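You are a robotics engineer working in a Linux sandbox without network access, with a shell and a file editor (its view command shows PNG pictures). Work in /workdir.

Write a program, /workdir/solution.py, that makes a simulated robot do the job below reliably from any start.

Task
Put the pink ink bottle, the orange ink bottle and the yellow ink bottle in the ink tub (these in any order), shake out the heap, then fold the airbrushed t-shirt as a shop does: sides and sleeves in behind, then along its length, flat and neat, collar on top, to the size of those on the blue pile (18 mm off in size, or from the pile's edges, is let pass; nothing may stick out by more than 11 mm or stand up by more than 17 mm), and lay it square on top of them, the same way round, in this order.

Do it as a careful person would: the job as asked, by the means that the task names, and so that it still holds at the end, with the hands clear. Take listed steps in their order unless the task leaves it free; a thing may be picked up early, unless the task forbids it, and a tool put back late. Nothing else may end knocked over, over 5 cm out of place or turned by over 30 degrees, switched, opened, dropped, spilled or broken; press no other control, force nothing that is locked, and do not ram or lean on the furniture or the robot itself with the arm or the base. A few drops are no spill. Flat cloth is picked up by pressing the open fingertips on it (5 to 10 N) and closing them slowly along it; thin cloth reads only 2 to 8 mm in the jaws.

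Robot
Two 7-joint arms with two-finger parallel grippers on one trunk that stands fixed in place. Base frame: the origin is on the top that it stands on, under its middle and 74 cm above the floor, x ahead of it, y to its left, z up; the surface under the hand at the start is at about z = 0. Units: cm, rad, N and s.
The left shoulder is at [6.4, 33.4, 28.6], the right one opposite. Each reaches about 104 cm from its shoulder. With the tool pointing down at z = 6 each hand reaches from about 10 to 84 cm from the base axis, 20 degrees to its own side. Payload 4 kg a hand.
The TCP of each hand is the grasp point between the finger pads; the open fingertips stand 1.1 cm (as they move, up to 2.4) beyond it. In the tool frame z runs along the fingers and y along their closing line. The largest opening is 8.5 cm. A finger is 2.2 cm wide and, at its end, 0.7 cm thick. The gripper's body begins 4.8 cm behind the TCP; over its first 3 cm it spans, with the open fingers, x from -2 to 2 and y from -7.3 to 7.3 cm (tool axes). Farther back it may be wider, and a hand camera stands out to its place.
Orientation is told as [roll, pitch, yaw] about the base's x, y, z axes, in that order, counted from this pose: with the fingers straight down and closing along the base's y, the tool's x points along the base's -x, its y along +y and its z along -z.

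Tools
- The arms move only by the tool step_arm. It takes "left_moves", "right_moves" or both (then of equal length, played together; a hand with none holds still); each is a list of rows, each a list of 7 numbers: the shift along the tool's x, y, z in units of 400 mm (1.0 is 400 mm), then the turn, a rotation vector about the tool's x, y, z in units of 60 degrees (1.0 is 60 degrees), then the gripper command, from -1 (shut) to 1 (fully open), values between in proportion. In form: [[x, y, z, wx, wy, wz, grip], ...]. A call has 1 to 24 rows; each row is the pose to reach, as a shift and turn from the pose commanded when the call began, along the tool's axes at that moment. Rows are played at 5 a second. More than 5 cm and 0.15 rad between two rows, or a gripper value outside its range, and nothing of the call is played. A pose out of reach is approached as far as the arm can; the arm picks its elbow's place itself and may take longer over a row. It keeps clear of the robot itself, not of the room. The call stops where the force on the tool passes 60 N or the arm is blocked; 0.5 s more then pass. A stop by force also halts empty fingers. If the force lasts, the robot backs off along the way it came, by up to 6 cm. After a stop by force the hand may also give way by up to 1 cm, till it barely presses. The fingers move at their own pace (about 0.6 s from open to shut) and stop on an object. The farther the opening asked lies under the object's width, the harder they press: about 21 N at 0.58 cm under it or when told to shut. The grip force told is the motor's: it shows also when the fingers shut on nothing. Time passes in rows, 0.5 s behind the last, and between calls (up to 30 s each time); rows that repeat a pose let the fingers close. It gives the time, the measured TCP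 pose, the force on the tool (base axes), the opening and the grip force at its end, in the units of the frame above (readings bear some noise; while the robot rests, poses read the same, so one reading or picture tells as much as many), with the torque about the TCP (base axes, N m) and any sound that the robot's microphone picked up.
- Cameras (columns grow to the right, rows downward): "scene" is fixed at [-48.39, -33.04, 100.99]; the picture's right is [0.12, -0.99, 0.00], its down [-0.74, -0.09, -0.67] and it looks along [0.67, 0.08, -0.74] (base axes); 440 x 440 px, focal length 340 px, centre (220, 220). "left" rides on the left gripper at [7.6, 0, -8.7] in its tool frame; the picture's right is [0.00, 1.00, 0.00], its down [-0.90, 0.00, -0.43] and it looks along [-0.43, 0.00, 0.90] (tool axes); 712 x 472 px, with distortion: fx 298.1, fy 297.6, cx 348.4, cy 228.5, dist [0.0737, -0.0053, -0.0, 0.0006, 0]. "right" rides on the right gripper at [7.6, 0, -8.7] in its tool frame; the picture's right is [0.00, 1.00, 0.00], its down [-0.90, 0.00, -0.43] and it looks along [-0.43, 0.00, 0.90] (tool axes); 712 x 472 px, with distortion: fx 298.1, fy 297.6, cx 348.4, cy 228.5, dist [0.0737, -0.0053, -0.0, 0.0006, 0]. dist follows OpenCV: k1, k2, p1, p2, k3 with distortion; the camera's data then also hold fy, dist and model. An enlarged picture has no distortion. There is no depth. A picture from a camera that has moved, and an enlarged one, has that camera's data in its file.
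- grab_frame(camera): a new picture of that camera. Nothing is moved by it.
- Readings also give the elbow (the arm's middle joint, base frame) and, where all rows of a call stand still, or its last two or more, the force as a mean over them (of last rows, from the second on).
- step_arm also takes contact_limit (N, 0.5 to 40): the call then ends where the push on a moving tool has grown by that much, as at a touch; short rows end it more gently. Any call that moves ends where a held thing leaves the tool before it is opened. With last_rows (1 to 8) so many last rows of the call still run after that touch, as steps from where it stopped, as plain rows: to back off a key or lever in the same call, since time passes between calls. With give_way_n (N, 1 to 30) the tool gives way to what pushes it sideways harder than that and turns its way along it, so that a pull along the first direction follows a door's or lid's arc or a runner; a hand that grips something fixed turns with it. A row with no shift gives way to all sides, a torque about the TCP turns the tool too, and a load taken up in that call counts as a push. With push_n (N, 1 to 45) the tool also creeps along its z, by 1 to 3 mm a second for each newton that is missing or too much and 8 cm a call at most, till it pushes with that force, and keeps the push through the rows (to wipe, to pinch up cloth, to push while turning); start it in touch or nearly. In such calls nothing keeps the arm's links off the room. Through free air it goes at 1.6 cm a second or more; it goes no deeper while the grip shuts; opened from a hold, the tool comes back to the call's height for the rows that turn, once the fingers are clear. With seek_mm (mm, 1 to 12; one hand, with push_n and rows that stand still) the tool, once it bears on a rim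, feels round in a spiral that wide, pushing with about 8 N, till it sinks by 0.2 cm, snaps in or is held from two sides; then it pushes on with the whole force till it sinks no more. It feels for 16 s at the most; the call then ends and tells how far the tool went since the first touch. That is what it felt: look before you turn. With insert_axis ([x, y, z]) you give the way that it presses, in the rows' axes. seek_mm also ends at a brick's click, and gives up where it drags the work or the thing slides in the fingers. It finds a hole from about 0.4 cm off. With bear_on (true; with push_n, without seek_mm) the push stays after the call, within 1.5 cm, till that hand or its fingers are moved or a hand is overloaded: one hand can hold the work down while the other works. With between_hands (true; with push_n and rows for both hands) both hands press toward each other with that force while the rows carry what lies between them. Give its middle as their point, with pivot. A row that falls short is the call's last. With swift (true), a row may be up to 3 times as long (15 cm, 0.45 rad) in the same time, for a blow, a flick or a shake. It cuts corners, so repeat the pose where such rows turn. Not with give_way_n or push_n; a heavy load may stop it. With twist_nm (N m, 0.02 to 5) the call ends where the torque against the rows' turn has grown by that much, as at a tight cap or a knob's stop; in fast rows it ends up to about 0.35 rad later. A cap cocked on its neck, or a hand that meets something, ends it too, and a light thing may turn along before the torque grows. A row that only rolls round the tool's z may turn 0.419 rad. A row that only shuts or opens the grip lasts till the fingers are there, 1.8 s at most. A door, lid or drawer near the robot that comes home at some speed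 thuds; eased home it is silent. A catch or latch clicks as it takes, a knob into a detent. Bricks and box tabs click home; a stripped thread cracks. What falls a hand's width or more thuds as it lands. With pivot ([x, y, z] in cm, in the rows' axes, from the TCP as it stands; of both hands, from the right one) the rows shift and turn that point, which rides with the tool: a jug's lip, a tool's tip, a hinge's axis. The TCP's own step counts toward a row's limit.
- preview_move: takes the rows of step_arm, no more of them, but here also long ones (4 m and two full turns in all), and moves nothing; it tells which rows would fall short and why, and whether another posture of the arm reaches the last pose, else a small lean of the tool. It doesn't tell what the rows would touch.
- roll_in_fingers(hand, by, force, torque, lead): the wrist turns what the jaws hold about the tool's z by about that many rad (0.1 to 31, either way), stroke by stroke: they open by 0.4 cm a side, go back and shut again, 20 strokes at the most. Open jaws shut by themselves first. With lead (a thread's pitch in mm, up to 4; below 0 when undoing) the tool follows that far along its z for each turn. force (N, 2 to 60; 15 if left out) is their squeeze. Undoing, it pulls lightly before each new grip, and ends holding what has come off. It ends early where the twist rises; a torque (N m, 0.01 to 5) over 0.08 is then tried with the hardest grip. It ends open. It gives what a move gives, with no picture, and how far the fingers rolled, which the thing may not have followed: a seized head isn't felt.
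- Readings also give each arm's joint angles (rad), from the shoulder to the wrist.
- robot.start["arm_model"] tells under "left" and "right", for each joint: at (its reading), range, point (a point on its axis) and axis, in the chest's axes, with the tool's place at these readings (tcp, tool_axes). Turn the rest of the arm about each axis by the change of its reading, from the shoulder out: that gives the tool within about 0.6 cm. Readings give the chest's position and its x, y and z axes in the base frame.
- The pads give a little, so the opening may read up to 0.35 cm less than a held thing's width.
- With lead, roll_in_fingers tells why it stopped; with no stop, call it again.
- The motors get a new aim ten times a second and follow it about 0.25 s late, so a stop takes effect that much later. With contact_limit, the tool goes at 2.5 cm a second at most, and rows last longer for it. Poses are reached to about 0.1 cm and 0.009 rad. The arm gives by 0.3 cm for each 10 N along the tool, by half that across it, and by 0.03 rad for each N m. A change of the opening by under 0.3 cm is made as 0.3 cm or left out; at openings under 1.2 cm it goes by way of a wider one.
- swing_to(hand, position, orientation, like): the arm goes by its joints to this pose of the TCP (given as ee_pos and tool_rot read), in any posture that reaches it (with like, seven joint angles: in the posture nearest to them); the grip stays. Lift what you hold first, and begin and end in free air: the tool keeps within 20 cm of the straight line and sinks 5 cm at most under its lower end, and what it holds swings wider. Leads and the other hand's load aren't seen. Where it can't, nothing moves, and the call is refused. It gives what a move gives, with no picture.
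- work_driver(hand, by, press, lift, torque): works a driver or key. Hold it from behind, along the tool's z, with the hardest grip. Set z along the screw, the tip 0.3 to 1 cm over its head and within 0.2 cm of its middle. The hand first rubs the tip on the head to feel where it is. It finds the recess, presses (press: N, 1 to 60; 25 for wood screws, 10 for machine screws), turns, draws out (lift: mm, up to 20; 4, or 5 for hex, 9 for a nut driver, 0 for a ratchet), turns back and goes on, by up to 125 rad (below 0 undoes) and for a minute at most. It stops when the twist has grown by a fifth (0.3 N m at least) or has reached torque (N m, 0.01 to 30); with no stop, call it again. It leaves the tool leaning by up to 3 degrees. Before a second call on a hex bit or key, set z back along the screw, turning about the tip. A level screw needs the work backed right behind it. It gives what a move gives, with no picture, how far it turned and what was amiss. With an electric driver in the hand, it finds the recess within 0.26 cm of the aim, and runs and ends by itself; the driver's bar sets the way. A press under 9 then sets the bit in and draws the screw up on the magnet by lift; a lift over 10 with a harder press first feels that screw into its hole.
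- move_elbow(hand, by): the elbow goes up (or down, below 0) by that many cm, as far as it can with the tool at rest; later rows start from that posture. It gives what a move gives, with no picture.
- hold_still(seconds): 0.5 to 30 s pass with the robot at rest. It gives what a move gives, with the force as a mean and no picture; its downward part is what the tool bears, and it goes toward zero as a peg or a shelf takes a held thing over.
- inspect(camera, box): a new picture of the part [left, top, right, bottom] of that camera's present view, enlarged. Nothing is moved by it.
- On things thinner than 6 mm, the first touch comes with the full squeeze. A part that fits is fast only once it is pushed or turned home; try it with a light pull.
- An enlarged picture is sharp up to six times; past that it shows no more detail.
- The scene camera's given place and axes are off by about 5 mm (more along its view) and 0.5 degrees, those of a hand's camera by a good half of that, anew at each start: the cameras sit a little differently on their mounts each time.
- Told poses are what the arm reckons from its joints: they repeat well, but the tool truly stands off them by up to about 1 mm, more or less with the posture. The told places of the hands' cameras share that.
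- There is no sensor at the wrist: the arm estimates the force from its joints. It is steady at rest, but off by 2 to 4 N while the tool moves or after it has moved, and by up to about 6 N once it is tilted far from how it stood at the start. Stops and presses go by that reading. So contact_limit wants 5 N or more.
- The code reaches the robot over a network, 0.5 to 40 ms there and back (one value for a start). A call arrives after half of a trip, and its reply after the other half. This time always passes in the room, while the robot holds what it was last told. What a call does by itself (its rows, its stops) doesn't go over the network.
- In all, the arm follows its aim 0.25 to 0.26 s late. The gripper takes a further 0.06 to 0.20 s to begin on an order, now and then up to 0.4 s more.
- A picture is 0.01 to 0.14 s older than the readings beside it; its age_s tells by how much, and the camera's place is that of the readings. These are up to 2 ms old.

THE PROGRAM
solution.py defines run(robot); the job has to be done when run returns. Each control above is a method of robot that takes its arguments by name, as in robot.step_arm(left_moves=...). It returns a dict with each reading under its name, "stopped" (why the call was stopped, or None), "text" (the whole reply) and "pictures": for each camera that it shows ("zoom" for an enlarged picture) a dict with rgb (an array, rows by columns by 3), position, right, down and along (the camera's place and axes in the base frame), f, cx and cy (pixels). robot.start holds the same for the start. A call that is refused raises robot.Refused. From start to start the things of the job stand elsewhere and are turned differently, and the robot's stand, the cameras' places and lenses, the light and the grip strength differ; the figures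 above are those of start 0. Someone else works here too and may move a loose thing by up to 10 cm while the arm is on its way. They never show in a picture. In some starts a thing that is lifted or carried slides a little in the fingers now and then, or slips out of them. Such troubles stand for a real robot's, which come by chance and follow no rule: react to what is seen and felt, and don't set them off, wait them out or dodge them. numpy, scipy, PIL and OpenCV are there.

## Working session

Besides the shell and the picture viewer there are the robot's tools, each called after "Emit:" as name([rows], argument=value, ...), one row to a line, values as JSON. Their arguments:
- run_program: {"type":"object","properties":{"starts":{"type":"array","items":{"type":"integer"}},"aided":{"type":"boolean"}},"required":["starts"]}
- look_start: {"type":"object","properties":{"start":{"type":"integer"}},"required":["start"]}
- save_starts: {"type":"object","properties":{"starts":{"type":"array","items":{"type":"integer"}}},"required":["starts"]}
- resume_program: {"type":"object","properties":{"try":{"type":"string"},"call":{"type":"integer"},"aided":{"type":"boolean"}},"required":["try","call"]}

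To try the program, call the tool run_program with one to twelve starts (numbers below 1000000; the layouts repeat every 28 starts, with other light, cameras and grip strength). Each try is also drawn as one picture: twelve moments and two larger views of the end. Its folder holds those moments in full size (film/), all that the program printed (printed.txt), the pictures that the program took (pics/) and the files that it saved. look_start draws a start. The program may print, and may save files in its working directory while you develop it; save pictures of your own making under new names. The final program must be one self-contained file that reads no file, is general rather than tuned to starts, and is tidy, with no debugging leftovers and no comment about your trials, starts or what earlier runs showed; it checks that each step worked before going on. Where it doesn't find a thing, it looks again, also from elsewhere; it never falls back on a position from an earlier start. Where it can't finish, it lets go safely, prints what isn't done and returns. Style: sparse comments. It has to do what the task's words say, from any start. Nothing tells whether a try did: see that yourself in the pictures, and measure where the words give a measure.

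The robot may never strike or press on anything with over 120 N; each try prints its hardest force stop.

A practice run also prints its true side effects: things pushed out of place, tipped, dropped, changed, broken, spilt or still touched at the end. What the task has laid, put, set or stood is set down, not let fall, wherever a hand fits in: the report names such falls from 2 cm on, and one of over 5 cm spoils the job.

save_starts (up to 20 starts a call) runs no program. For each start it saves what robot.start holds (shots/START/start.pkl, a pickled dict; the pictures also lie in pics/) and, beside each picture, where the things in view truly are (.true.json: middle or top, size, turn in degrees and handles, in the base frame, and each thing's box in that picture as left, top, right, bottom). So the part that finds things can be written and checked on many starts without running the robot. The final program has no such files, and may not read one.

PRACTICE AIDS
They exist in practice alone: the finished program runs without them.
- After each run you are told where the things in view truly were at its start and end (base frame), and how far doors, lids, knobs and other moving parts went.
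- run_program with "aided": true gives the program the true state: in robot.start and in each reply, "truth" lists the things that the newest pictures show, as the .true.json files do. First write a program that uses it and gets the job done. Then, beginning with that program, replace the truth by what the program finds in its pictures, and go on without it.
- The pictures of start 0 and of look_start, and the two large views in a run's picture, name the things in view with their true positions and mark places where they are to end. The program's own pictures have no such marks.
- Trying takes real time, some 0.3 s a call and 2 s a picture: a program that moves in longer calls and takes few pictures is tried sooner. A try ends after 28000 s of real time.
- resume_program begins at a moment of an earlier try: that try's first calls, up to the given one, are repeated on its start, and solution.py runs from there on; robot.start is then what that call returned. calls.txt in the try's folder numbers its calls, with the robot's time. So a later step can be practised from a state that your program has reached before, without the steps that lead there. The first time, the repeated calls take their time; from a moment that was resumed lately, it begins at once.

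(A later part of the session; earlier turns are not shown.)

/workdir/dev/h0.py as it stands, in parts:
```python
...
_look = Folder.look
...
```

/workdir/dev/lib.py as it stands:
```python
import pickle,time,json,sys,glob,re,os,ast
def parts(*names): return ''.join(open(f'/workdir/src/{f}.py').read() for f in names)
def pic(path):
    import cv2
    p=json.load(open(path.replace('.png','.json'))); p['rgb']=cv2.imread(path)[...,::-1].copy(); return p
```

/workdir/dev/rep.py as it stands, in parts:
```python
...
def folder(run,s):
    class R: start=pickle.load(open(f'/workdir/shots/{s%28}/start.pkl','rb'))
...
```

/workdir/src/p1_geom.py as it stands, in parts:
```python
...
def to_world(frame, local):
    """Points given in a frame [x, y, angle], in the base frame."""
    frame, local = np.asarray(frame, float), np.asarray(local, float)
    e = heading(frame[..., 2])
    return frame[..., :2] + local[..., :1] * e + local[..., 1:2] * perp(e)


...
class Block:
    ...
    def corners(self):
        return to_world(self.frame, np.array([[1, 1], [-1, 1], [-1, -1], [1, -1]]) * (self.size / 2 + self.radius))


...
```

```bash
cd /workdir; cat dev/rep.py dev/fake.py dev/e5.py dev/e8.py dev/e6.py dev/mk.sh dev/t_all.py
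```

```text
"""replay of logged looks"""
import sys; sys.path.insert(0,'/workdir/dev')
from lib import *
exec(parts(*sorted(f[:-3] for f in os.listdir('/workdir/src') if f.endswith('.py')))); exec(open('/workdir/dev/off.py').read())
np.set_printoptions(precision=1,suppress=True,linewidth=200)
def shirt_of(d):
    g=Grid(d['outline'],20,.3); m=cv2.fillPoly(np.zeros(g.xy.shape[:2],np.uint8),[np.round((d['outline']-g.origin)/g.cell)[:,::-1].astype(np.int32)],1)>0
    sh=Shirt.__new__(Shirt); Shape.__init__(sh,g,m); sp=product(*(np.arange(a,b,2.) for a,b in zip(sh.outline.min(0),sh.outline.max(0)))); sh.samples=sp[sh.depth(sp)>0]; sh.printed=d['printed']; return sh
def looks(run,s):
    for f in sorted(glob.glob(f'/workdir/runs/{run}_start{s}/x[0-9]*.pkl')):
        d=pickle.load(open(f,'rb')); d['name']=f'{s}.{int(os.path.basename(f)[1:3])}'; d['png']=f.replace('.pkl','_look.png'); yield d
def folder(run,s):
    class R: start=pickle.load(open(f'/workdir/shots/{s%28}/start.pkl','rb'))
    rig=Rig(R); d=pickle.load(open(f'/workdir/runs/{run}_start{s}/room.pkl' if run else f'/workdir/rooms/{s}.pkl','rb')); T={}
    for k,v in d.items():
        o=(Block if 'frame' in v else Lump).__new__(Block if 'frame' in v else Lump); o.__dict__.update(v); T[k]=o
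    b=T.pop('bench'); side=np.sign(to_local(b.frame,T['heap'].xy)[1]); rig.room=room=Room(b,[side]); room.things.update(T)
    for i,k in zip(INKS,TUB_SPOTS): room.things[i]=standing(to_world(room.things['tub'].frame,k))
    heap=room.things['heap'].xy; l=heading(b.frame[2]); l=l*np.sign((heap-b.xy)@l); n=perp(heading(b.frame[2]))*side; o=b.xy+l*b.size[0]/2+n*b.size[1]/2
    rig.W=lambda a,bb:o-a*l-bb*n; rig.tab=lambda p:np.stack([(o-np.asarray(p)[...,:2])@l,(o-np.asarray(p)[...,:2])@n],-1); rig.l=l
    Folder.look=lambda s,*n:None; Folder.note=lambda s,*a:None
    return rig,Folder(rig)
def overlay(d,m=None,marks=(),text='',cell=240):
    im=cv2.imread(d['png'])[...,::-1].copy(); c=(d['outline'].max(0)+d['outline'].min(0))/2; n=im.shape[0]
    im=cv2.medianBlur(im,5)
    def dot(p,col,r=0): i=n-1-((np.array(p[:2])-c+36)/.3).round().astype(int); cv2.circle(im,(int(i[1]),int(i[0])),r,col,-1)
    if m is not None:
        for p,f in zip(to_world(m.frame,PATTERN.outline),m.fits): dot(p,(0,255,0) if f>.5 else (255,255,255),int(f>.5))
    t=d['truth']
    if t:
        for k,p in enumerate(t['own_corners']+[t['neck']]): dot(p,[(0,0,0),(0,0,0),(255,255,0),(255,255,0),(255,0,255)][k],2)
    for p in marks: dot(p,(255,0,0),4)
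    im[:15]=0; cv2.putText(im,d['name']+' '+text,(2,11),0,.4,(255,255,0),1); return im
"""kinematic stand-in for catching Python errors"""
import pickle, json, sys, os, numpy as np, time
from scipy.spatial.transform import Rotation
class Refused(Exception): pass
class Fake:
    Refused = Refused
    def __init__(s, k):
        s.start = pickle.load(open(f'/workdir/shots/{k}/start.pkl', 'rb'))
        T = {}
        for c in ('scene', 'left', 'right'):
            for x in json.load(open(f'/workdir/shots/{k}/pics/000_{c}.true.json'))['things']: T[x['name']] = x
        s.start['truth'] = list(T.values())
        s.r = {a: b for a, b in s.start.items() if a != 'pictures'}; s.r['stopped'] = None
    def axes(s, h): return Rotation.from_euler('xyz', s.r[h + '_tool_rot']).as_matrix() * [-1, 1, -1]
    def step_arm(s, **a):
        for h in ('left', 'right'):
            if h + '_moves' in a:
                m = np.array(a[h + '_moves']); assert 1 <= len(m) <= 24
                k = 3 if a.get('swift') else 1
                R = Rotation.from_rotvec(np.vstack([[0, 0, 0], m[:, 3:6] * np.pi / 3]))
                d = np.linalg.norm(np.diff(np.vstack([[0, 0, 0], m[:, :3] * 40]), axis=0), axis=1).max(); t = (R[:-1].inv() * R[1:]).magnitude().max()
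                if d > 5 * k or t > .15 * k: raise Refused(f'row too long {d} {t}')
                A = s.axes(h)
                s.r[h + '_ee_pos'] = (np.array(s.r[h + '_ee_pos']) + A @ m[-1, :3] * 40).round(2).tolist()
                s.r[h + '_tool_rot'] = Rotation.from_matrix(A @ R[-1].as_matrix() * [-1, 1, -1]).as_euler('xyz').tolist()
                s.r[h + '_width'] = max(round((m[-1, 6] + 1) * 4.25, 2), .4); n = len(m)
        s.r['t'] += .2 * n + .5
        return dict(s.r)
    def swing_to(s, hand, position, orientation, like=None):
        s.r[hand+"_ee_pos"]=position; s.r[hand+"_tool_rot"]=orientation; return dict(s.r)
    def hold_still(s, seconds): s.r['t'] += seconds; return dict(s.r)
    def grab_frame(s, camera): return dict(s.r, pictures={camera: s.start['pictures'][camera]})
    def inspect(s, camera, box): return dict(s.r, pictures={'zoom': s.start['pictures'][camera]})
if __name__ == '__main__':
    k = int(sys.argv[1]); d = f'/tmp/fake_start{k}'; os.makedirs(d, exist_ok=True); os.chdir(d)
    if os.path.exists('log.txt'): os.remove('log.txt')
    g = {}; exec(compile(open('/workdir/solution.py').read(), 'solution.py', 'exec'), g); g['run'](Fake(k))
import os, re
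class TimeUp(BaseException): pass
K = int(re.search(r'start(\d+)', os.getcwd()).group(1)); NP = [0]
def _note(self, *a): say('##', f'R={time.time()-T0:.0f}', *a)
def _tick(self):
    if time.time() - T0 > LIMIT: raise TimeUp()
Folder.note, Folder.tick = _note, _tick
def shirt_truth(rig):
    t = truth(rig, 'airbrushed t-shirt'); return t[0] if t else None
def save(name, im): NP[0] += 1; cv2.imwrite(f'x{NP[0]:02d}_{name}.png', im[..., ::-1])
_look = Folder.look
def _look2(self, near):
    _look(self, near); t = shirt_truth(self.rig); m = self.match
    say('## LOOK', NP[0] + 1, f'call {NCALL[0]} area {self.shirt.area:.0f} score {m.score:.0f} print {m.print_seen:.0f} frame', m.frame, {k: t.get(k) for k in ('own_corners', 'neck', 'lies_open', 'top_z', 'size')} if t else None)
    save('look', draw(self.shirt, m, t if t and 'own_corners' in t else None, f'{K}.{NP[0]+1} {self.shirt.area:.0f} s{m.score:.0f} p{m.print_seen:.0f} R{time.time()-T0:.0f}'))
    dump(f'x{NP[0]:02d}', dict(outline=self.shirt.outline, printed=self.shirt.printed, frame=m.frame, truth=t, call=NCALL[0]))
Folder.look = _look2
def _hanging(self):
    save('hang', self.rig.view('scene').rgb)
Folder.hanging = _hanging
def flat(views, frame, name, text, z, size=(30, 18), cell=.1):
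    local = product(np.arange(size[0], -size[0], -cell), np.arange(size[1], -size[1], -cell)).reshape(int(round(2 * size[0] / cell)), -1, 2)
    class G: xy = to_world(frame, local)
    M = Mosaic(G, views, z); im = np.stack([M(lambda w: w.rgb[..., k]) for k in range(3)], -1).astype(np.uint8).copy()
    cv2.putText(im, f'{K} {name} {text}', (2, 14), 0, .45, (255, 255, 0), 1); save(name, im)
    dump(f'v{NP[0]:02d}', dict(frame=frame, views=[dict(rgb=v.rgb, position=v.position, right=v.axes[0], down=v.axes[1], along=v.axes[2], f=v.focal[0], fy=v.focal[1], cx=v.centre[0], cy=v.centre[1], dist=v.dist, hand=v.hand, hiders=v.hiders, colour=v.bench_colour) for v in views]))
def close_up(f, frame, name, z=.6, size=(30, 18)):
    t = shirt_truth(f.rig) or {}
    flat([v for v in f.shirt.views if v.hand], frame, name, f"top {t.get('top_z')}", z, size)
def side_view(f, xy, z, name):
    v = f.rig.view('scene'); uv = v.pixel(at_height(xy, z)); b = np.clip([uv[0] - 62, uv[1] - 62, uv[0] + 62, uv[1] + 62], 0, 439).astype(int).tolist()
    if b[2] - b[0] > 20 and b[3] - b[1] > 20:
        save(name, f.rig.call('inspect', camera='scene', box=b)['pictures']['zoom']['rgb'])
def placed(f, pile, view):
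    t = shirt_truth(f.rig) or {}; p = [x for x in f.rig.reading.get('truth', []) if 'pile' in x['name']]
    say('## PLACED', NCALL[0], t, p, pile.frame, pile.size)
    flat([view], pile.frame, 'end', f"top {t.get('top_z')}", 4.6, (18, 18))
    save('endraw', view.rgb)
    v2 = f.rig.look(at_height(to_world(pile.frame, 15 * product([-1, 0, 1], [-1, 0, 1])), 3.), [f.pile_hand], avoid=[view.post], apart=35.)
    save('endraw2', v2.rgb); flat([v2], pile.frame, 'end2', '', 4.6, (18, 18))
def run(robot):
    rig = Rig(robot)
    V.update(VARIANTS[STARTS.index(K) % len(VARIANTS)] if K in STARTS else {}); say('## V', V)
    try:
        look_round(rig)
        say('## THINGS', {k: (v.xy.round(1).tolist()) for k, v in rig.room.things.items()})
        dump('room', {k: v.__dict__ for k, v in [*rig.room.things.items(), ('bench', rig.room.bench)]})
        try: tidy_bottles(rig)
        except Failed as e: say('## BOTTLES FAILED', e)
        say('## BOTTLES DONE', f'R={time.time()-T0:.0f}', NCALL[0])
        f = Folder(rig); again = False
        while True:
            f.shake_out(again); say('## OPEN', NCALL[0]); again = True
            close_up(f, np.array([*to_world(f.match.frame, [24, 0]), f.match.frame[2]]), 'f0', size=(30, 30))
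            try:
                try: side = f.first_fold(); say('## FOLD1', NCALL[0])
                finally: close_up(f, np.array([*to_world(f.match.frame, [24, 0]), f.match.frame[2]]), 'f1', size=(30, 30))
                shirt = f.second_fold(side); say('## FOLD2', NCALL[0]); close_up(f, shirt.frame, 'f2')
                if V['half'] != 'one':
                    n = NCALL[0]
                    try: shirt = f.half_fold(shirt); say('## FOLD3', NCALL[0]); close_up(f, shirt.frame, 'f3', 1., (18, 18))
                    except Failed as e:
                        if NCALL[0] > n: raise
                        say('## no half fold', e); V['half'] = 'one'
                pile = f.see_pile(); flat([rig.view(f.pile_hand)], pile.frame, 'pile', '', 3.8, (18, 18))
                placed(f, pile, f.onto_pile(shirt, pile, V['half'])); print('placed')
                break
            except Failed as e:
                say('## fold trouble', e); f.tick(); f.recover()
    except TimeUp: say('## TIME UP'); print('time up')
    except Exception as e:
        say(traceback.format_exc()); print('error', repr(e)[:150])
VARIANTS = [dict(open=100, **o) for o in (dict(half='edge'), dict(half='collar', direct=True), dict(half='edge', direct=True, sweep=0.), dict(half='collar', span1=1., direct=True), dict(half='collar', sweep=0.), dict(half='edge', sweep=3., direct=True),
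    dict(), dict(direct=True, sweep=0.), dict(direct=True, span1=1.), dict(direct=True, sweep=3.), dict(direct=True, fold_opening=3.), dict(direct=True, shake1=True, span1=1.))]
def _hang2(self):
    a = self.rig.aim; zoom(self, middle(a), max(a['left'][2], a['right'][2]) / 2, 'hang', 75)
Folder.hanging = _hang2
def flip(f, strip, side):
    across = side * perp(heading(strip.frame[2]))
    edges = [f.shirt.edge(to_world(strip.frame, [x - strip.size[0] / 2, side * 5.]), across, 12) for x in (2.2, 43.)]
    holds = f.edge_holds(edges, -across, 4., thick=.2)
    frame = lay_frame(*f.fold_line(1)); footprint = footprint_of(frame)
    later = [(to_local(frame, [[1.8, -16], [35.7, -25]]), 0., .25, HANDS), (to_local(frame, [[1.5, 8.5], [1.5, -8.5]]), np.pi / 2, .25, HANDS),
             (to_local(frame, [[45, 8.5], [45, -8.5]]), np.pi / 2, .25, HANDS)]
    lay = plan_lay(f.rig, f.reach, holds, 38., footprint, 40.8, (-side,), later)
    return lay, footprint, across
def run(robot):
    try:
        frame = np.array([42.22, 17.53, -3.55]); f = resumed(robot, to_world(frame, product([-27, 0, 27], [-14, 14])))
        strip = f.measure(np.array([*to_world(frame, [-24, 0]), frame[2]]), 48.)
        lay, footprint, across = f.best_of(lambda s: flip(f, strip, s), [[1], [-1]])
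        say('flip', lay.score, lay.frame, lay.way, lay.starts)
        f.approach(lay.starts); f.pinch(lay.starts, -across); f.lay_down(lay, shake=False, stroke=1.5)
        f.look(to_world(lay.frame, np.vstack([footprint[:, :2], footprint[:, :2] * [1, -1]]) * 1.05 + [3, 0]))
        m = f.match.frame; close_up(f, np.array([*to_world(m, [24, 0]), m[2]]), 'f1', size=(30, 30)); say('## CP1', NCALL[0], m)
        strip = f.side_fold(1 if perp(heading(m[2])) @ heading(lay.frame[2]) > 0 else -1); close_up(f, strip.frame, 'f2'); zoom(f, strip.xy, 1., 'f2z'); say('## CP2', NCALL[0], strip.frame)
        packet = f.length_fold(strip); close_up(f, packet.frame, 'f3', 1.2, (18, 18)); zoom(f, packet.xy, 1., 'f3z', 50); say('## CP3', NCALL[0], packet.frame)
        pile = f.see_pile(); goal = np.array([44., -2., .6]); say('packet', packet.frame)
        one_drag(f, packet.frame, goal, 1., 8); frame = np.array([*to_world(goal, [-12, 0]), goal[2]])
        f.look(to_world(frame, product([-5, 28], [-14, 14])), 1.5); packet = f.measure(frame, 24.); stereo(f, packet.frame, 2., 'dragged'); say('## CP4', NCALL[0], packet.frame)
        V.update(top_opening=5.2, top_y=2.4, top_step=1.8, top_press=.3, top_stroke=4., tilt=.45, open_by=1.1)
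        f.onto_pile(f.plan_onto_pile(packet, pile), packet); placed(f, pile)
    except Exception as e:
        say(traceback.format_exc()); print('error', repr(e)[:150])
import os, re
K = int(re.search(r'start(\d+)', os.getcwd()).group(1)); NP = [0]
def piles(rig): return [(t['centre'], t['yaw']) for t in truth(rig, 'folded t-shirt')]
def run(robot):
    rig = Rig(robot)
    try:
        look_round(rig); room = rig.room
        dump('room', {k: v.__dict__ for k, v in [*rig.room.things.items(), ('bench', rig.room.bench)]})
        if not LIMIT: return
        reach = Reach(room); pile = room.things['pile']
        hand = max(HANDS, key=lambda hand: reach.of(hand, pile.corners()).min())
        def see():
            pile = room.things['pile']
            v = rig.look(at_height(to_world(pile.frame, 15 * product([-1, 0, 1], [-1, 0, 1])), 3.), [hand])
            room.things['pile'] = pile = find_pile([v], pile.xy)[0]; say('## PILE', pile.frame, pile.size, piles(rig)); return pile
        mode = STARTS.index(K) % 3
        pile = see(); d = perp(heading(pile.frame[2])); d = d * np.sign(d @ (room.bench.xy - pile.xy))
        for d in (d, -d):
            best = None
            for flip in (0, np.pi):
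                xy = pile.xy - d * (pile.size[1] / 2 + 4.5 if mode < 2 else 0); az = azimuth(hand, xy)
                s = state(xy, 1.9 if mode < 2 else 6., az + wrap(angle(d) + flip - az), d * .35 * (mode == 1))
                m = room.margin(hand, np.array([s, changed(s, 20 * d)]), ignore=('pile',)).min()
                if best is None or m > best[0]: best = m, s
            s = best[1]; say('## PUSH', mode, best)
            rig.travel(hand, changed(s, z=14)); rig.settle(hand); rig.play(rig.script(hand).to({hand: s}))
            if mode == 2: rig.play(rig.script(hand).wait(6), push_n=12); rig.aim[hand][2] -= .3
            for _ in range(3): rig.play(rig.script(hand).by(d * (5 + 3.4 / 3 * (mode < 2)), step=1.))
            rig.play(rig.script(hand).by(-d * (mode < 2)).by(z=14))
            pile.frame[:2] += 15 * d; pile = see()
    except Exception as e:
        say(traceback.format_exc()); print('error', repr(e)[:150])
#!/bin/bash
# usage: mk.sh "starts list" limit parts...
cd /workdir; S=$1; L=$2; shift; shift
cat "$@" > solution.py; echo "STARTS=[$S]; LIMIT=$L" >> solution.py; python -m py_compile solution.py && wc -l solution.py
import sys; sys.path.insert(0,'/workdir/dev')
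from rep import *
def table(room,grid,hand,tilt,N=24):
    near=(room.bench.distance(grid.xy)<4)&(norm(grid.xy-SHOULDER[hand][:2])<98); xy=grid.xy[near]; az=azimuth(hand,xy); out=np.full((N,)+near.shape,-30.)
    leans=np.arange(-.75,.76,.15)[:,None,None]
    for k in range(N):
        c=k*2*np.pi/N; best=-30
        for flip in (0,np.pi):
            yaw=az+wrap(c+np.pi/2+flip-az); L=leans*heading(yaw)+tilt*heading(c)
            s=state(xy-2.2*L,2.5,yaw,L,4.5); m=room.margin(hand,s)
            best=np.maximum(best,(np.minimum(m,6)+3*np.minimum(m-1,0)-7*np.abs(leans[...,0])-.5*np.abs(yaw-az)).max(0))
        out[k][near]=np.maximum(best,-30)
    return out
def look(T,grid,xy,c,slack):
    N=len(T); i=(xy-grid.origin)/grid.cell; best=-30
    for t in np.linspace(-slack,slack,3):
        k=((c+t)*N/2/np.pi)%N
        best=np.maximum(best,ndimage.map_coordinates(np.concatenate([T,T[:1]]),[k+0*i[...,0],i[...,0],i[...,1]],order=1,cval=-30)-2.5*abs(t))
    return best
for s in map(int,sys.argv[1:]):
    rig,f=folder(None,s); room=rig.room; reach=f.reach; t0=time.time(); fn=f'/tmp/tab{s}.pkl'; grid=Grid(room.bench.corners(),6,4.)
    if not os.path.exists(fn): pickle.dump({(h,t):table(room,grid,h,t) for h in HANDS for t in (.06,.31)},open(fn,'wb'))
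    T=pickle.load(open(fn,'rb')); pile=room.things['pile']
    F=reach.frames; P=lambda x,y:to_world(F,[x,y]); th=F[:,2]
    def pair(a,b,c,tilt,slack,first):
        o=OTHER[first]; u=uncrossed(*((a,b) if first=='left' else (b,a)))
        if c is None: return np.min([reach.of(first,a),reach.of(o,b),u+4],0)
        return np.min([look(T[first,tilt],grid,a,c,slack),look(T[o,tilt],grid,b,c,slack),u+4],0)
    res=[]
    for sg in (1,-1):
        pts=PATTERN.outline[::4].copy(); pts[:,1]=np.minimum(pts[:,1],11)*sg; pts=np.vstack([pts,product([10,25,40],[-8,0,8])])
        fit=np.min([reach.free(P(*p))+(3 if abs(p[1])>18 else 0) for p in pts],0)+4
        lay=np.max([np.min([pair(P(2,sg*11),P(43.6,sg*11),None,0,0,h)]+[np.minimum(reach.of(h,P(2,sg*(11-r)),z),reach.of(OTHER[h],P(43.6,sg*(11-r)),z)) for r,z in ((20,19),(36,42))]+[reach.tall(P(x,-sg*25))+2 for x in (2,12,23,33,44)],0) for h in HANDS],0)
        side=np.max([np.minimum(pair(P(1.8,-sg*16),P(35.7,-sg*25),th+sg*np.pi/2,.06,.4,h),pair(P(1.8,-sg*8),P(35.7,sg),None,0,0,h)) for h in HANDS],0)
        H=np.max([np.minimum(pair(P(1.3,8.7),P(1.3,-8.7),th,.06,.4,h),pair(P(43,8.7),P(43,-8.7),None,0,0,h)) for h in HANDS],0)
        H2=np.max([np.minimum(pair(P(1.3,8.7),P(1.3,-8.7),th,.06,.4,h),pair(P(26,8.7),P(26,-8.7),None,0,0,h)) for h in HANDS],0)
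        first='right' if pile.frame[2]!=99 and (perp(heading(pile.frame[2]))@[0,1])>0 else 'left'
        G=pair(P(44.5,9.3),P(44.5,-9.3),th+np.pi,.31,.4,first)
        res.append(np.column_stack([F,np.full(len(F),sg),fit,lay,side,H,H2,G]))
    R=np.vstack(res); print('==',s,f'{time.time()-t0:.0f}s','shoulders',rig.tab(SHOULDER['left']),rig.tab(SHOULDER['right']))
    for name,cols in (('lay+side',[4,5,6]),('+H',[4,5,6,7]),('+H2',[4,5,6,8]),('+H+G',[4,5,6,7,9])):
        sc=R[:,cols].min(1); i=sc.argmax(); print(f'{name:9s} best {sc[i]:5.1f} n>1 {(sc>1).sum():4d} hem',rig.tab(R[i,:2]),'collar',rig.tab(to_world(R[i,:3],[48,0])),R[i,3:])
```

```bash
cd /workdir; cat > /tmp/k3.py <<'E'
import sys; sys.path.insert(0,'/workdir/dev')
from rep import *
rig,f=folder('008',3); r=rig.room
for k,v in r.things.items(): print(k,v.xy,rig.tab(v.xy))
print(r.things['tub'].corners())
ims=[cv2.resize(cv2.imread(f'/workdir/runs/008_start3/{n}'),(440,440)) for n in ('x10_hang.png','x11_look.png','x12_hang.png','x13_look.png')]
cv2.imwrite('/tmp/a.png',np.vstack([np.hstack(ims[:2]),np.hstack(ims[2:])]))
E
python /tmp/k3.py
```

```text
mast [-2.  0.] [98. 23.]
left [ 6. 33.] [65. 31.]
right [  6. -33.] [131.  31.]
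rag 3 [-6.5 16.4] [81.6 18.5]
pile [32.6 81.4] [16.6 57.6]
tub [30.5  7. ] [91.  55.5]
pink [33.5  4.1] [93.9 58.5]
orange [32.3 10.7] [87.3 57.3]
yellow [28.   6.5] [91.5 53. ]
[[22.8 13.2]
 [25.5 -1.5]
 [38.3  0.7]
 [35.6 15.5]]
```

View /tmp/a.png

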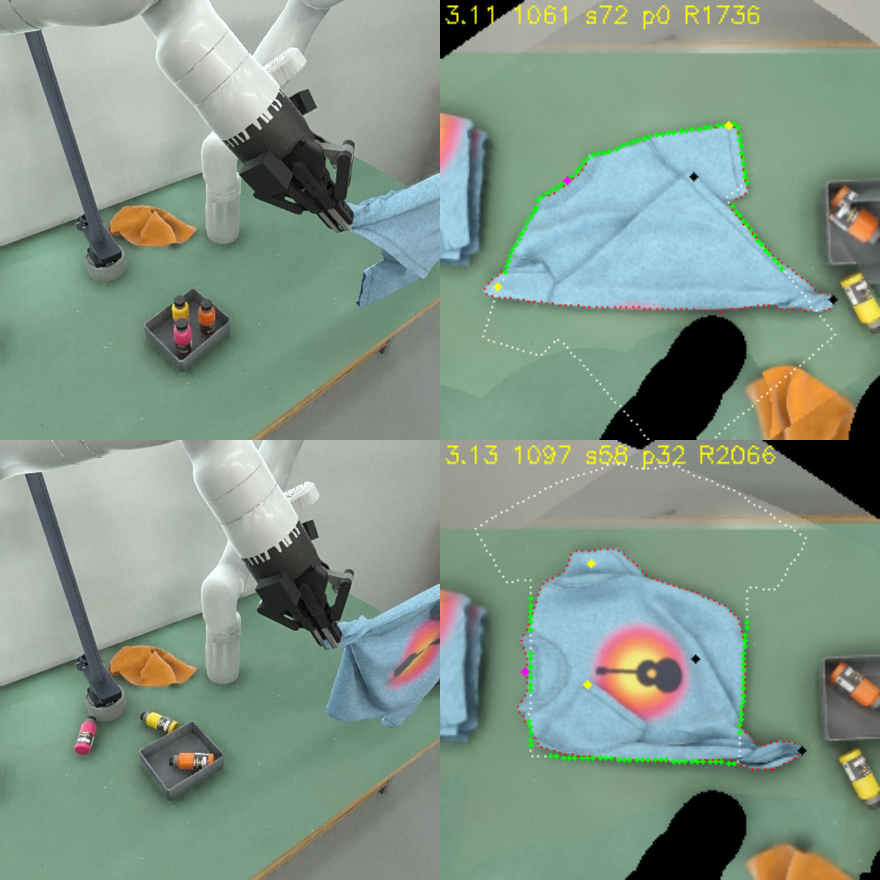

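```bash
cd /workdir; python - <<'E'
s=open('dev/t_all.py').read()
s=s[:s.index("    for name,cols in")]+'''    ca=rig.tab(to_world(R[:,:3],[48,0]))-rig.tab(R[:,:2]); ang=np.degrees(np.arctan2(ca[:,1],ca[:,0]))
    for name,cols in (('lay+side',[4,5,6]),('+H',[4,5,6,7])):
      for on,sel in (('+a',np.abs(ang)<=45),('+b',np.abs(ang-90)<45),('-b',np.abs(ang+90)<45),('-a',np.abs(ang)>=135)):
        sc=np.where(sel,R[:,cols].min(1),-99); i=sc.argmax()
        if sc[i]>-3: print(f'{name:9s} {on} best {sc[i]:5.1f} n>1 {(sc>1).sum():4d} hem',rig.tab(R[i,:2]),'collar',rig.tab(to_world(R[i,:3],[48,0])),R[i,3:8])
'''
open('dev/t_or.py','w').write(s)
E
ls /tmp/tab*.pkl; python dev/t_or.py 0 1 4 5 8 17 3 13 20 2 24 14
```

```text
/tmp/tab0.pkl
/tmp/tab1.pkl
/tmp/tab10.pkl
/tmp/tab13.pkl
/tmp/tab14.pkl
/tmp/tab17.pkl
/tmp/tab2.pkl
/tmp/tab20.pkl
/tmp/tab22.pkl
/tmp/tab24.pkl
/tmp/tab3.pkl
/tmp/tab4.pkl
/tmp/tab5.pkl
== 0 2s shoulders [126.  64.] [60. 64.]
lay+side  +a best   5.4 n>1  426 hem [106.  44.] collar [154.  44.] [ 1.   6.   5.4  5.4 -4.8]
lay+side  +b best   0.6 n>1    0 hem [120.  18.] collar [96.  59.6] [-1.   0.6  2.7  0.7 -4.5]
lay+side  -b best   0.9 n>1    0 hem [154.  64.] collar [123.1  27.2] [  1.    1.3   0.9   2.7 -25.1]
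lay+side  -a best   5.0 n>1  373 hem [150.  36.] collar [102.7  44.3] [ -1.    5.9   5.    5.2 -30. ]
+H        +a best   2.0 n>1    3 hem [98. 32.] collar [145.3  40.3] [1.  8.8 2.8 4.2 2. ]
+H        +b best  -1.8 n>1    0 hem [114.  10.] collar [138.   51.6] [-1.   5.3 -1.8  2.9 -1.7]
+H        -b best  -1.3 n>1    0 hem [124.  52.] collar [115.7   4.7] [ 1.   7.8 -1.2 -1.3  0.8]
+H        -a best   1.4 n>1    1 hem [82. 50.] collar [40.4 26. ] [-1.   2.3  1.4  2.3  1.5]
== 1 3s shoulders [130.5  69.3] [64.5 69. ]
lay+side  +a best   5.4 n>1  648 hem [112.  48.] collar [160.  48.] [ 1.   7.1  5.5  5.4 -7.4]
lay+side  +b best   2.9 n>1   27 hem [136.  20.] collar [105.1  56.8] [ -1.    3.1   2.9   3.4 -22.8]
lay+side  -b best   2.7 n>1   25 hem [124.  56.] collar [107.6  10.9] [1.  6.2 3.2 2.7 1. ]
lay+side  -a best   5.5 n>1  658 hem [150.  34.] collar [104.9  50.4] [ -1.    7.    6.    5.5 -30. ]
+H        +a best   2.9 n>1   55 hem [104.  52.] collar [145.6  28. ] [1.  6.4 6.  3.5 2.9]
+H        +b best   1.5 n>1    2 hem [104.  16.] collar [134.9  52.8] [-1.   9.1  2.4  1.6  1.5]
+H        -b best   1.3 n>1    9 hem [126.  54.] collar [102.   12.4] [1.  6.3 2.7 1.3 2.5]
+H        -a best   1.5 n>1    2 hem [124.  52.] collar [87.2 21.1] [1.  1.8 2.3 1.5 2.3]
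== 4 3s shoulders [131.  68.] [65. 68.]
lay+side  +a best   5.4 n>1  615 hem [112.  46.] collar [160.  46.] [ 1.   7.2  5.7  5.4 -7.1]
lay+side  +b best   2.6 n>1   20 hem [134.  20.] collar [103.1  56.8] [ -1.    2.6   2.9   3.4 -12.7]
lay+side  -b best   2.0 n>1   11 hem [106.  54.] collar [136.9  17.2] [ 1.   4.7  2.   3.3 -6.8]
lay+side  -a best   5.5 n>1  632 hem [148.  36.] collar [102.9  52.4] [ -1.    6.7   5.5   5.5 -30. ]
+H        +a best   2.8 n>1   53 hem [102.  44.] collar [143.6  20. ] [-1.   9.3  3.9  4.3  2.8]
+H        +b best   0.7 n>1    0 hem [124.  12.] collar [132.3  59.3] [-1.   5.1  0.8  0.7  1.1]
+H        -b best   1.2 n>1    3 hem [126.  54.] collar [109.6   8.9] [1.  9.  1.2 2.3 1.5]
+H        -a best   1.2 n>1    3 hem [130.  46.] collar [93.2 15.1] [1.  3.5 1.4 2.5 1.2]
== 5 3s shoulders [121.   68.8] [55.  68.5]
lay+side  +a best   5.4 n>1  609 hem [104.  44.] collar [152.  44.] [  1.    8.1   5.5   5.4 -11.1]
lay+side  +b best   1.5 n>1    5 hem [50. 22.] collar [80.9 58.8] [  1.    1.7   1.5   4.2 -13.5]
lay+side  -b best   0.9 n>1    0 hem [76. 54.] collar [45.1 17.2] [-1.   1.8  0.9  1.8 -0.2]
lay+side  -a best   5.2 n>1  506 hem [80. 52.] collar [34.9 35.6] [-1.   7.2  5.2  5.3  2.5]
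+H        +a best   1.2 n>1    2 hem [68. 44.] collar [109.6  20. ] [-1.   1.2  3.2  1.6  4.6]
+H        +b best  -0.7 n>1    0 hem [104.  24.] collar [73.1 60.8] [ 1.   1.3  0.3  2.3 -0.7]
+H        -b best   0.3 n>1    0 hem [74. 52.] collar [43.1 15.2] [-1.   2.7  0.3  1.1  2.4]
+H        -a best   2.6 n>1   25 hem [80. 52.] collar [38.4 28. ] [-1.   5.5  4.8  3.4  2.6]
== 8 48s shoulders [121.  69.] [55. 69.]
lay+side  +a best   5.1 n>1  580 hem [110.  28.] collar [158.  28.] [ -1.    9.7   5.1   5.4 -19.3]
lay+side  +b best   1.6 n>1    6 hem [50. 22.] collar [80.9 58.8] [  1.    1.6   1.9   4.3 -14.4]
lay+side  -b best   0.5 n>1    0 hem [86. 54.] collar [55.1 17.2] [ 1.   1.   0.5  2.7 -5.3]
lay+side  -a best   5.4 n>1  497 hem [80. 52.] collar [34.9 35.6] [-1.   7.8  5.4  5.4  2.4]
+H        +a best   1.8 n>1    8 hem [70. 44.] collar [111.6  20. ] [-1.   1.8  3.4  1.8  5.2]
+H        +b best  -0.2 n>1    0 hem [104.  24.] collar [73.1 60.8] [ 1.   1.   0.1  0.5 -0.2]
+H        -b best   0.3 n>1    0 hem [74. 52.] collar [43.1 15.2] [-1.   2.2  0.3  1.   2.3]
+H        -a best   3.3 n>1   70 hem [82. 52.] collar [40.4 28. ] [-1.   4.   6.2  3.7  3.3]
== 17 3s shoulders [136.  64.] [70. 64.]
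lay+side  +a best   5.4 n>1  369 hem [114.  44.] collar [162.  44.] [ 1.   5.7  6.   5.4 -1.9]
lay+side  +b best   2.8 n>1   26 hem [136.  20.] collar [105.1  56.8] [-1.   3.9  2.8  3.5 -3.9]
lay+side  -b best   1.9 n>1    8 hem [110.  54.] collar [140.9  17.2] [1.  6.5 1.9 3.3 1. ]
lay+side  -a best   5.5 n>1  413 hem [156.  36.] collar [108.7  44.3] [ -1.   10.    6.5   5.5 -30. ]
+H        +a best   3.3 n>1  113 hem [106.  44.] collar [153.3  35.7] [ 1.  10.3  3.4  3.8  3.3]
+H        +b best   1.4 n>1    1 hem [124.  14.] collar [107.6  59.1] [-1.   1.6  2.5  3.6  1.4]
+H        -b best   1.0 n>1    0 hem [110.  54.] collar [140.9  17.2] [1.  6.5 1.9 3.3 1. ]
+H        -a best   0.3 n>1    0 hem [126.  50.] collar [84.4 26. ] [-1.   2.1  0.3  2.6  1.4]
== 3 3s shoulders [65. 31.] [131.  31.]
lay+side  +a best   5.4 n>1  290 hem [113.5  54. ] collar [161.5  54. ] [-1.   5.7  5.5  5.4 -9.8]
lay+side  +b best   1.0 n>1    0 hem [99.5 36. ] collar [83.1 81.1] [  1.    1.    1.1   2.6 -10.4]
lay+side  -b best   0.7 n>1    0 hem [81.5 76. ] collar [112.4  39.2] [ 1.   0.9  1.9  0.7 -0.6]
lay+side  -a best   5.0 n>1  325 hem [151.5  56. ] collar [104.2  47.7] [  1.    6.9   5.    5.5 -30. ]
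+H        +a best   2.9 n>1   21 hem [101.5  56. ] collar [149.5  56. ] [-1.   5.   4.4  5.3  2.9]
+H        +b best  -0.5 n>1    0 hem [105.5  36. ] collar [121.9  81.1] [-1.   0.1  0.1  0.5 -0.5]
+H        -b best   0.3 n>1    0 hem [83.5 76. ] collar [114.4  39.2] [1.  0.9 0.3 0.4 0.9]
+H        -a best   0.3 n>1    0 hem [101.5  46. ] collar [64.7 76.9] [-1.   0.3  5.8  1.5  1.4]
== 13 3s shoulders [64.5 30. ] [130.5  30. ]
lay+side  +a best   5.4 n>1  318 hem [111.5  53. ] collar [159.5  53. ] [-1.   7.   6.2  5.4 -7.6]
lay+side  +b best   1.0 n>1    0 hem [99.5 35. ] collar [83.1 80.1] [  1.    1.    1.1   2.1 -11.2]
lay+side  -b best   0.5 n>1    0 hem [89.5 77. ] collar [113.5  35.4] [ 1.   0.5  1.1  3.3 -0.2]
lay+side  -a best   5.1 n>1  336 hem [151.5  55. ] collar [104.2  46.7] [  1.    6.8   5.1   5.5 -30. ]
+H        +a best   2.9 n>1   26 hem [101.5  53. ] collar [149.5  53. ] [-1.   7.   2.9  5.3  3. ]
+H        +b best  -0.7 n>1    0 hem [89.5 35. ] collar [73.1 80.1] [ 1.   1.  -0.5  0.7 -0.7]
+H        -b best  -0.1 n>1    0 hem [83.5 75. ] collar [114.4  38.2] [ 1.   0.7 -0.1  0.2  1.3]
+H        -a best   1.8 n>1    3 hem [105.5  51. ] collar [58.2 59.3] [1.  1.8 1.9 5.3 4.4]
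== 20 3s shoulders [65.  30.5] [131.   30.5]
lay+side  +a best   5.4 n>1  334 hem [112.   53.5] collar [160.   53.5] [-1.   7.   6.2  5.4 -7.6]
lay+side  +b best   1.0 n>1    0 hem [100.   35.5] collar [83.6 80.6] [  1.    1.    1.1   2.1 -11.3]
lay+side  -b best   0.8 n>1    0 hem [110.   77.5] collar [101.7  30.2] [ 1.   0.8  2.2  1.9 -2. ]
lay+side  -a best   5.1 n>1  375 hem [152.   55.5] collar [104.7  47.2] [  1.    6.6   5.1   5.5 -30. ]
+H        +a best   2.1 n>1   14 hem [104.   53.5] collar [152.   53.5] [-1.   6.9  4.7  5.3  2.1]
+H        +b best  -0.8 n>1    0 hem [90.  35.5] collar [73.6 80.6] [ 1.   1.  -0.8  0.8 -0.6]
+H        -b best  -0.2 n>1    0 hem [82.  75.5] collar [112.9  38.7] [ 1.   0.3  1.5  0.4 -0.2]
+H        -a best   0.5 n>1    0 hem [124.   53.5] collar [78.9 69.9] [-1.   1.1  4.1  0.8  0.5]
== 2 3s shoulders [60.5 25.3] [106.7  72.4]
lay+side  +a best   5.3 n>1   93 hem [28.5 24.7] collar [65.3 55.6] [ -1.    5.9   5.4   5.3 -30. ]
lay+side  +b best   3.1 n>1   39 hem [32.5 22.7] collar [63.4 59.5] [ -1.    5.8   3.1   3.4 -30. ]
lay+side  -b best   4.0 n>1   45 hem [54.5 54.7] collar [23.7 17.9] [  1.    4.4   4.8   4.  -10.8]
lay+side  -a best   3.1 n>1   67 hem [76.5 50.7] collar [29.2 59. ] [ 1.   4.2  3.1  3.7 -5.1]
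+H        +a best   1.4 n>1    2 hem [36.5 68.7] collar [84.5 68.7] [1.  3.4 1.4 3.2 1.4]
+H        +b best  -0.5 n>1    0 hem [42.5 36.7] collar [42.5 84.7] [ 1.  -0.3  3.  -0.5 -0.5]
+H        -b best  -0.2 n>1    0 hem [56.5 64.7] collar [32.5 23.1] [ 1.   3.5 -0.2  0.9  0.8]
+H        -a best   2.8 n>1    9 hem [76.5 68.7] collar [28.5 68.7] [-1.   2.9  6.8  2.8  2.9]
== 24 3s shoulders [60.8 15.9] [107.5  62.6]
lay+side  +a best   5.0 n>1  163 hem [34.  68.6] collar [82.  68.6] [1.  5.  5.9 5.3 0.5]
lay+side  +b best   3.2 n>1   42 hem [32.  22.6] collar [62.9 59.4] [ -1.    4.6   3.2   3.3 -20.2]
lay+side  -b best   2.7 n>1   17 hem [52.  50.6] collar [21.2 13.8] [  1.    2.8   2.7   3.1 -11.4]
lay+side  -a best   5.3 n>1  164 hem [78.  66.6] collar [30.  66.6] [-1.   6.2  6.4  5.3  2.5]
+H        +a best   2.6 n>1   22 hem [38.  70.6] collar [85.3 62.3] [1.  2.8 4.4 5.4 2.6]
+H        +b best   1.6 n>1    9 hem [58.  34.6] collar [66.4 81.9] [-1.   1.6  2.   2.4  3. ]
+H        -b best   2.2 n>1    4 hem [54.  78.6] collar [54.  30.6] [1.  6.  3.4 2.2 5.3]
+H        -a best   4.3 n>1   63 hem [78.  60.6] collar [30.8 68.9] [-1.   5.4  7.4  4.7  4.3]
== 14 3s shoulders [65.4 10.6] [112.1  57.3]
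lay+side  +a best   5.6 n>1  442 hem [34.8 66.3] collar [82.  57.9] [ 1.   7.2  6.6  5.6 -7.5]
lay+side  +b best   3.5 n>1  110 hem [44.8 32.3] collar [75.6 69. ] [-1.   7.7  3.5  3.7 -1. ]
lay+side  -b best   4.0 n>1   73 hem [74.8 68.3] collar [43.9 31.5] [ 1.   5.1  4.1  4.  -1.8]
lay+side  -a best   5.7 n>1  454 hem [76.8 56.3] collar [29.5 64.6] [-1.   6.   6.9  5.7  5. ]
+H        +a best   2.8 n>1   54 hem [38.8 60.3] collar [83.9 43.8] [-1.   4.5  2.8  5.1  3. ]
+H        +b best   3.0 n>1   32 hem [58.8 34.3] collar [75.2 79.4] [-1.   3.   3.1  3.6  3.8]
+H        -b best   3.2 n>1   41 hem [64.8 78.3] collar [56.4 31. ] [1.  3.2 3.3 3.5 3.9]
+H        -a best   5.2 n>1  292 hem [78.8 60.3] collar [30.8 60.3] [-1.   8.   7.1  5.6  5.2]
```

```bash
cd /workdir; cat dev/stereo.py; ls runs/018_start24 runs/019_start24 runs/017_start24 | tr '\n' ' '; grep -h -E "drag|measured|PLACED" runs/017_start24/log.txt runs/019_start24/log.txt | cut -c1-420; cat dev/e11.py
```

```text
import sys; sys.path.insert(0,'/workdir/dev')
from lib import *
exec(parts('p1_geom','p2_vision'))
def load(f):
    d=pickle.load(open(f,'rb')); vs=[]
    for v in d['views']:
        w=View(v,v['hand'],v['colour']); w.hiders=v['hiders']; vs.append(w)
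    return d['frame'],vs
def sweep(frame,vs,z0,z1,size=(16,16),cell=.08,dz=.1,win=.55):
    local=product(np.arange(size[0],-size[0],-cell),np.arange(size[1],-size[1],-cell)).reshape(int(round(2*size[0]/cell)),-1,2); xy=to_world(frame,local)
    zs=np.arange(z0,z1,dz); G=lambda a,s:cv2.GaussianBlur(a,(0,0),s/cell); cost=[]
    grey=[np.log(v.rgb.astype(np.float32).sum(-1)+10) for v in vs]
    seen=[v.sees(at_height(xy,(z0+z1)/2)) for v in vs]
    for z in zs:
        P=at_height(xy,z); ims=[]
        for v,g in zip(vs,grey):
            uv=v.pixel(P).astype(np.float32); i=cv2.remap(g,uv[...,0],uv[...,1],cv2.INTER_CUBIC); i=G(i,.07)-G(i,.5); ims.append(i/np.sqrt(G(i*i,win)+1e-6))
        c=0;n=1e-6
        for a,b in itertools.combinations(range(len(vs)),2): m=seen[a]&seen[b]; c=c+G(ims[a]*ims[b],win)*m; n=n+m
        cost.append(c/n)
    cost=np.array(cost); Z=zs[cost.argmax(0)]; C=cost.max(0)
    return local,ndimage.median_filter(Z,5),C,xy
def picture(frame,vs,z0,z1,base,size=(16,16)):
    local,Z,C,xy=sweep(frame,vs,z0,z1,size); v=vs[0]; uv=v.pixel(at_height(xy,Z)).astype(np.float32); o=cv2.remap(v.rgb,uv[...,0],uv[...,1],cv2.INTER_LINEAR)[...,::-1].copy()
    h=cv2.applyColorMap(np.clip((Z-base)/4.5*255,0,255).astype(np.uint8),cv2.COLORMAP_TURBO); h[C<.25]=0
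    for i in range(25,Z.shape[0],50):
        for j in range(25,Z.shape[1],50):
            if C[i,j]>.25: cv2.putText(h,f'{Z[i,j]-base:.1f}',(j-12,i+4),0,.38,(255,255,255),1)
    return np.hstack([o,h])
if __name__=='__main__':
    ims=[]
    for a in sys.argv[1:]:
        f,base,*sz=a.split(':'); base=float(base); frame,vs=load('/workdir/runs/'+f+'.pkl'); print(f,len(vs),[v.position.round() for v in vs])
        ims.append(picture(frame,vs,-.5,base+6,base,(int(sz[0]),16) if sz else (16,16)))
    cv2.imwrite('/tmp/a.png',np.vstack(ims))
runs/017_start24: calls.txt film film.png log.txt pics printed.txt solution.py v03.pkl v05.pkl v06.pkl v08.pkl v09.pkl x01.pkl x01_look.png x02.pkl x02_look.png x03_dragged.png x04_hang.png x05_end.png x06_far.png x07_side.png x08_end.png x09_far.png x10_side.png  runs/018_start24: calls.txt film film.png log.txt pics printed.txt solution.py v04.pkl v07.pkl v11.pkl v14.pkl v16.pkl v17.pkl x01.pkl x01_look.png x02_hang.png x03.pkl x03_look.png x04_f1.png x05_hang.png x06.pkl x06_look.png x07_f2.png x08_f2z.png x09_hang.png x10.pkl x10_look.png x11_f3.png x12_f3z.png x13.pkl x13_look.png x14_dragged.png x15_hang.png x16_end.png x17_far.png x18_side.png  runs/019_start24: calls.txt film film.png log.txt pics printed.txt solution.py x01_s.png ## R=15 measured [56.22  6.59  0.49] [24.49 23.67] taper -1.1364705882352664 out 0.21930670786674078
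drag 4.9639999999999995 left [56.22  6.59  2.28 -0.78 -0.    0.    8.  ] [41.81 -1.4   2.28 -0.08 -0.    0.    8.  ]
## R=122 measured [42.43 -0.74  1.14] [23.8  23.47] taper -0.9494117647058722 out 0.18280835850436006
## PLACED 43 top 9.1 corners [-12.93  13.98  -4.63  -7.96  10.52 -10.86   2.66  22.32] own [ 7.77 11.81 10.12 -6.93 -4.8  10.52 -1.38 13.28  4.44 16.69] [7.6, 5.9, 0.1, 0.7, 0.3] 4.2 [([66.2, 34.1, 3.1], 56.0), ([64.5, 34.0, 1.0], 54.0)] [65.85 34.52  2.51] [23.44 21.15]
drag 4.999999999999999 left [65.85 34.52  6.88  0.03 -0.   -0.    8.  ] [69.4  39.36  6.88  0.03 -0.   -0.    8.  ]
## PLACED 58 top 8.4 corners [-12.43  17.62  -6.3   -4.93   8.62  -8.86   1.91  25.79] own [ 8.19 12.17  8.62 -8.86 -5.13 16.28 -2.19 17.69  3.57 20.31] [8.0, 1.6, 1.7, 1.1, 0.5] 4.4 [([66.2, 34.2, 3.1], 57.0), ([64.6, 34.1, 1.0], 54.0)] [69.4  39.36  2.51] [23.44 21.15]
def run(robot):
    try:
        Folder.look = lambda s, *n: None
        f = resumed(robot, None); rig = f.rig; h = 'left'
        def show():
            say('Q', rig.reading[h + '_joint angles'], rig.reading[h + '_elbow'], rig.room.wall_gap(np.array(rig.reading[h + '_elbow'])), posture(h, rig.aim[h])[0], rig.aim[h])
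        show(); goal = state([34.1, 52.2], 26., .6, [.1, .1]); rows = rig.script(h).to({h: goal})
        b, sl = follow(h, rig.reading[h + '_joint angles'], rows[h]); say(rig.room.wall_gap(b[:, 4]), sl, rig.margin(rows, drift=True), rig.margin(rows))
        for r in rows[h]: rig.play({h: r[None]}); show()
        save('s', rig.view('scene').rgb)
    except Exception as e:
        say(traceback.format_exc()); print('error', repr(e)[:150])
```

```bash
cd /workdir; time python dev/stereo.py 018_start24/v14:0 018_start24/v16:4.1
```

```text
018_start24/v14 3 [array([44., -3., 26.]), array([48., -2., 26.]), array([39., -5., 26.])]
018_start24/v16 3 [array([66., 37., 30.]), array([64., 40., 30.]), array([69., 33., 30.])]
real	0m12.285s
user	0m11.429s
sys	0m2.090s
```

View /tmp/a.png

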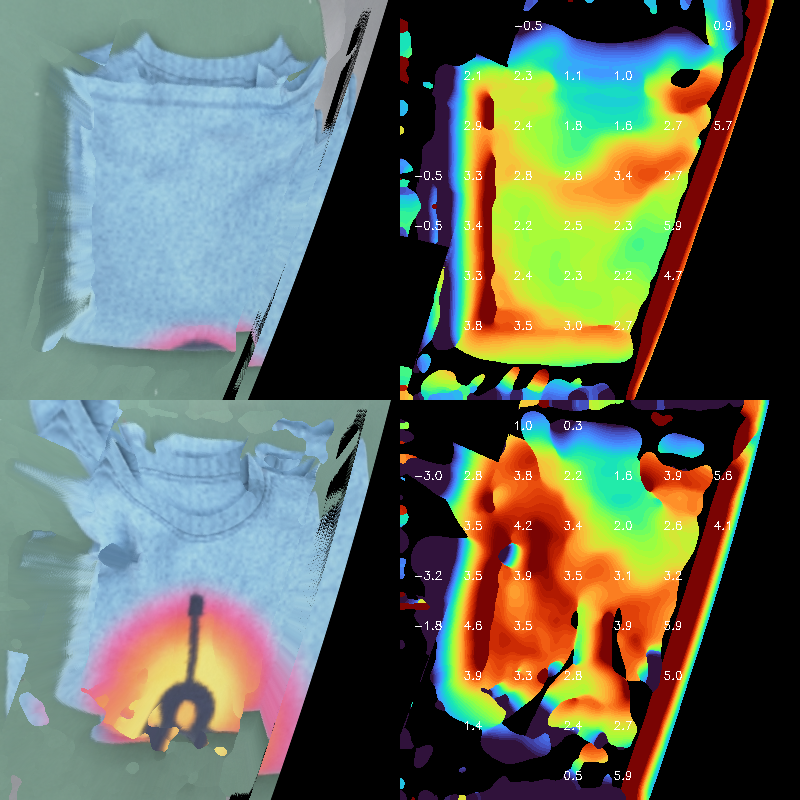

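```bash
cd /workdir; for s in 0 1 2 3 4 5 8 13 14 17 20 24; do echo -n "$s: "; grep -E "^## (LOOK|R=[0-9]+ (did|trouble)|OPEN|FOLD|fold tr|TIME)" runs/008_start$s/log.txt | sed -E 's/## LOOK ([0-9]+) call [0-9]+ area ([0-9]+) score (-?[0-9]+) print ([0-9]+).*lies_open.: ([0-9.]+).*/#\1:\3\/\5/; s/## LOOK ([0-9]+) call [0-9]+ area ([0-9]+) score (-?[0-9]+).*/#\1:\3/; s/## R=[0-9]+ did (.).*/\1,/; s/## R=[0-9]+ trouble (.{14}).*/[\1]/; s/## (OPEN|FOLD.|TIME|fold tr).*/\1/' | tr '\n' ' '; echo; done
cat > /tmp/m.py <<'E'
import cv2,numpy as np,sys
ims=[cv2.resize(cv2.imread(f'/workdir/runs/{a.split(":")[0]}/x{int(a.split(":")[1]):02d}_look.png'),(200,200),interpolation=cv2.INTER_AREA) for a in sys.argv[2:]]
n=int(sys.argv[1]); ims+=[0*ims[0]]*(-len(ims)%n); cv2.imwrite('/tmp/a.png',np.vstack([np.hstack(ims[i:i+n]) for i in range(0,len(ims),n)]))
E
cp /tmp/m.py dev/m.py
```

```text
0: #1:29/0.19 #3:37/0.24 l, #5:29/0.3 l, #7:94/0.67 c, #9:114/0.85 s, #11:89/0.82 s, #13:98/0.82 s, #15:72/0.82 s, #17:89/0.64 c, TIME 
1: #1:27/0.19 #3:33/0.31 l, #5:33/0.35 l, #7:98/0.66 c, #9:97/0.83 s, #11:138/0.91 s, OPEN #14:101/0.8 FOLD1 #17:60/0.6 FOLD2 
2: #1:29/0.19 #3:39/0.29 l, #5:64/0.39 l, #7:44/0.36 c, #9:58/0.61 c, #11:74/0.76 c, #13:123/0.92 s, OPEN #16:101/0.76 FOLD1 #19:61/0.57 FOLD2 #22:40/0.33 FOLD3 
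3: #1:29/0.19 #3:44/0.34 l, #5:34/0.32 l, #7:58/0.58 c, #9:45/0.7 s, #11:72/0.59 c, #13:58/0.6 s, [stopped in row] #15:45/0.49 TIME 
4: #1:31/0.19 #3:39/0.34 l, #5:67/0.68 c, #7:102/0.85 s, OPEN #10:96/0.78 FOLD1 #13:59/0.58 FOLD2 
5: #1:28/0.19 #3:40/0.36 l, #5:63/0.51 c, #7:114/0.85 c, #9:128/0.9 s, OPEN #12:88/0.73 FOLD1 #15:56/0.59 FOLD2 
8: #1:28/0.19 #3:40/0.34 l, #5:36/0.39 l, #7:38/0.28 c, #9:34/0.36 l, #11:34/0.34 l, #13:76/0.65 c, #15:120/0.84 s, OPEN #18:103/0.79 FOLD1 #21:54/0.57 FOLD2 fold tr #24:54/0.57 #26:49/0.39 l, TIME 
13: #1:26/0.19 #3:29/0.2 l, #5:39/0.4 l, #7:114/0.76 c, #9:91/0.85 s, #11:75/0.8 s, #13:101/0.84 s, OPEN #16:83/0.73 FOLD1 #19:61/0.59 FOLD2 
14: #1:28/0.19 #3:27/0.2 l, #5:32/0.37 l, #7:96/0.73 c, #9:87/0.78 s, #11:88/0.77 s, #13:77/0.74 s, #15:76/0.76 s, #17:86/0.73 c, #19:124/0.9 s, OPEN #22:100/0.73 FOLD1 #25:54/0.58 FOLD2 #28:39/0.36 FOLD3 
17: #1:29/0.19 #3:37/0.31 l, [stopped in row] #5:41/0.37 #7:41/0.37 l, #9:38/0.41 l, #11:95/0.69 c, #13:90/0.83 s, #15:100/0.8 s, TIME 
20: #1:28/0.19 #3:36/0.32 l, #5:45/0.48 c, #7:48/0.51 c, #9:48/0.61 c, #11:45/0.35 l, #13:67/0.58 c, #15:64/0.62 s, #17:109/0.84 s, OPEN #20:80/0.71 FOLD1 #23:58/0.57 FOLD2 
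24: #1:28/0.19 #3:32/0.32 l, #5:63/0.41 c, #7:34/0.36 l, #9:78/0.64 c, #11:93/0.85 s, #13:122/0.86 s, OPEN #16:100/0.79 FOLD1 #19:58/0.59 FOLD2 #22:37/0.35 FOLD3 
```

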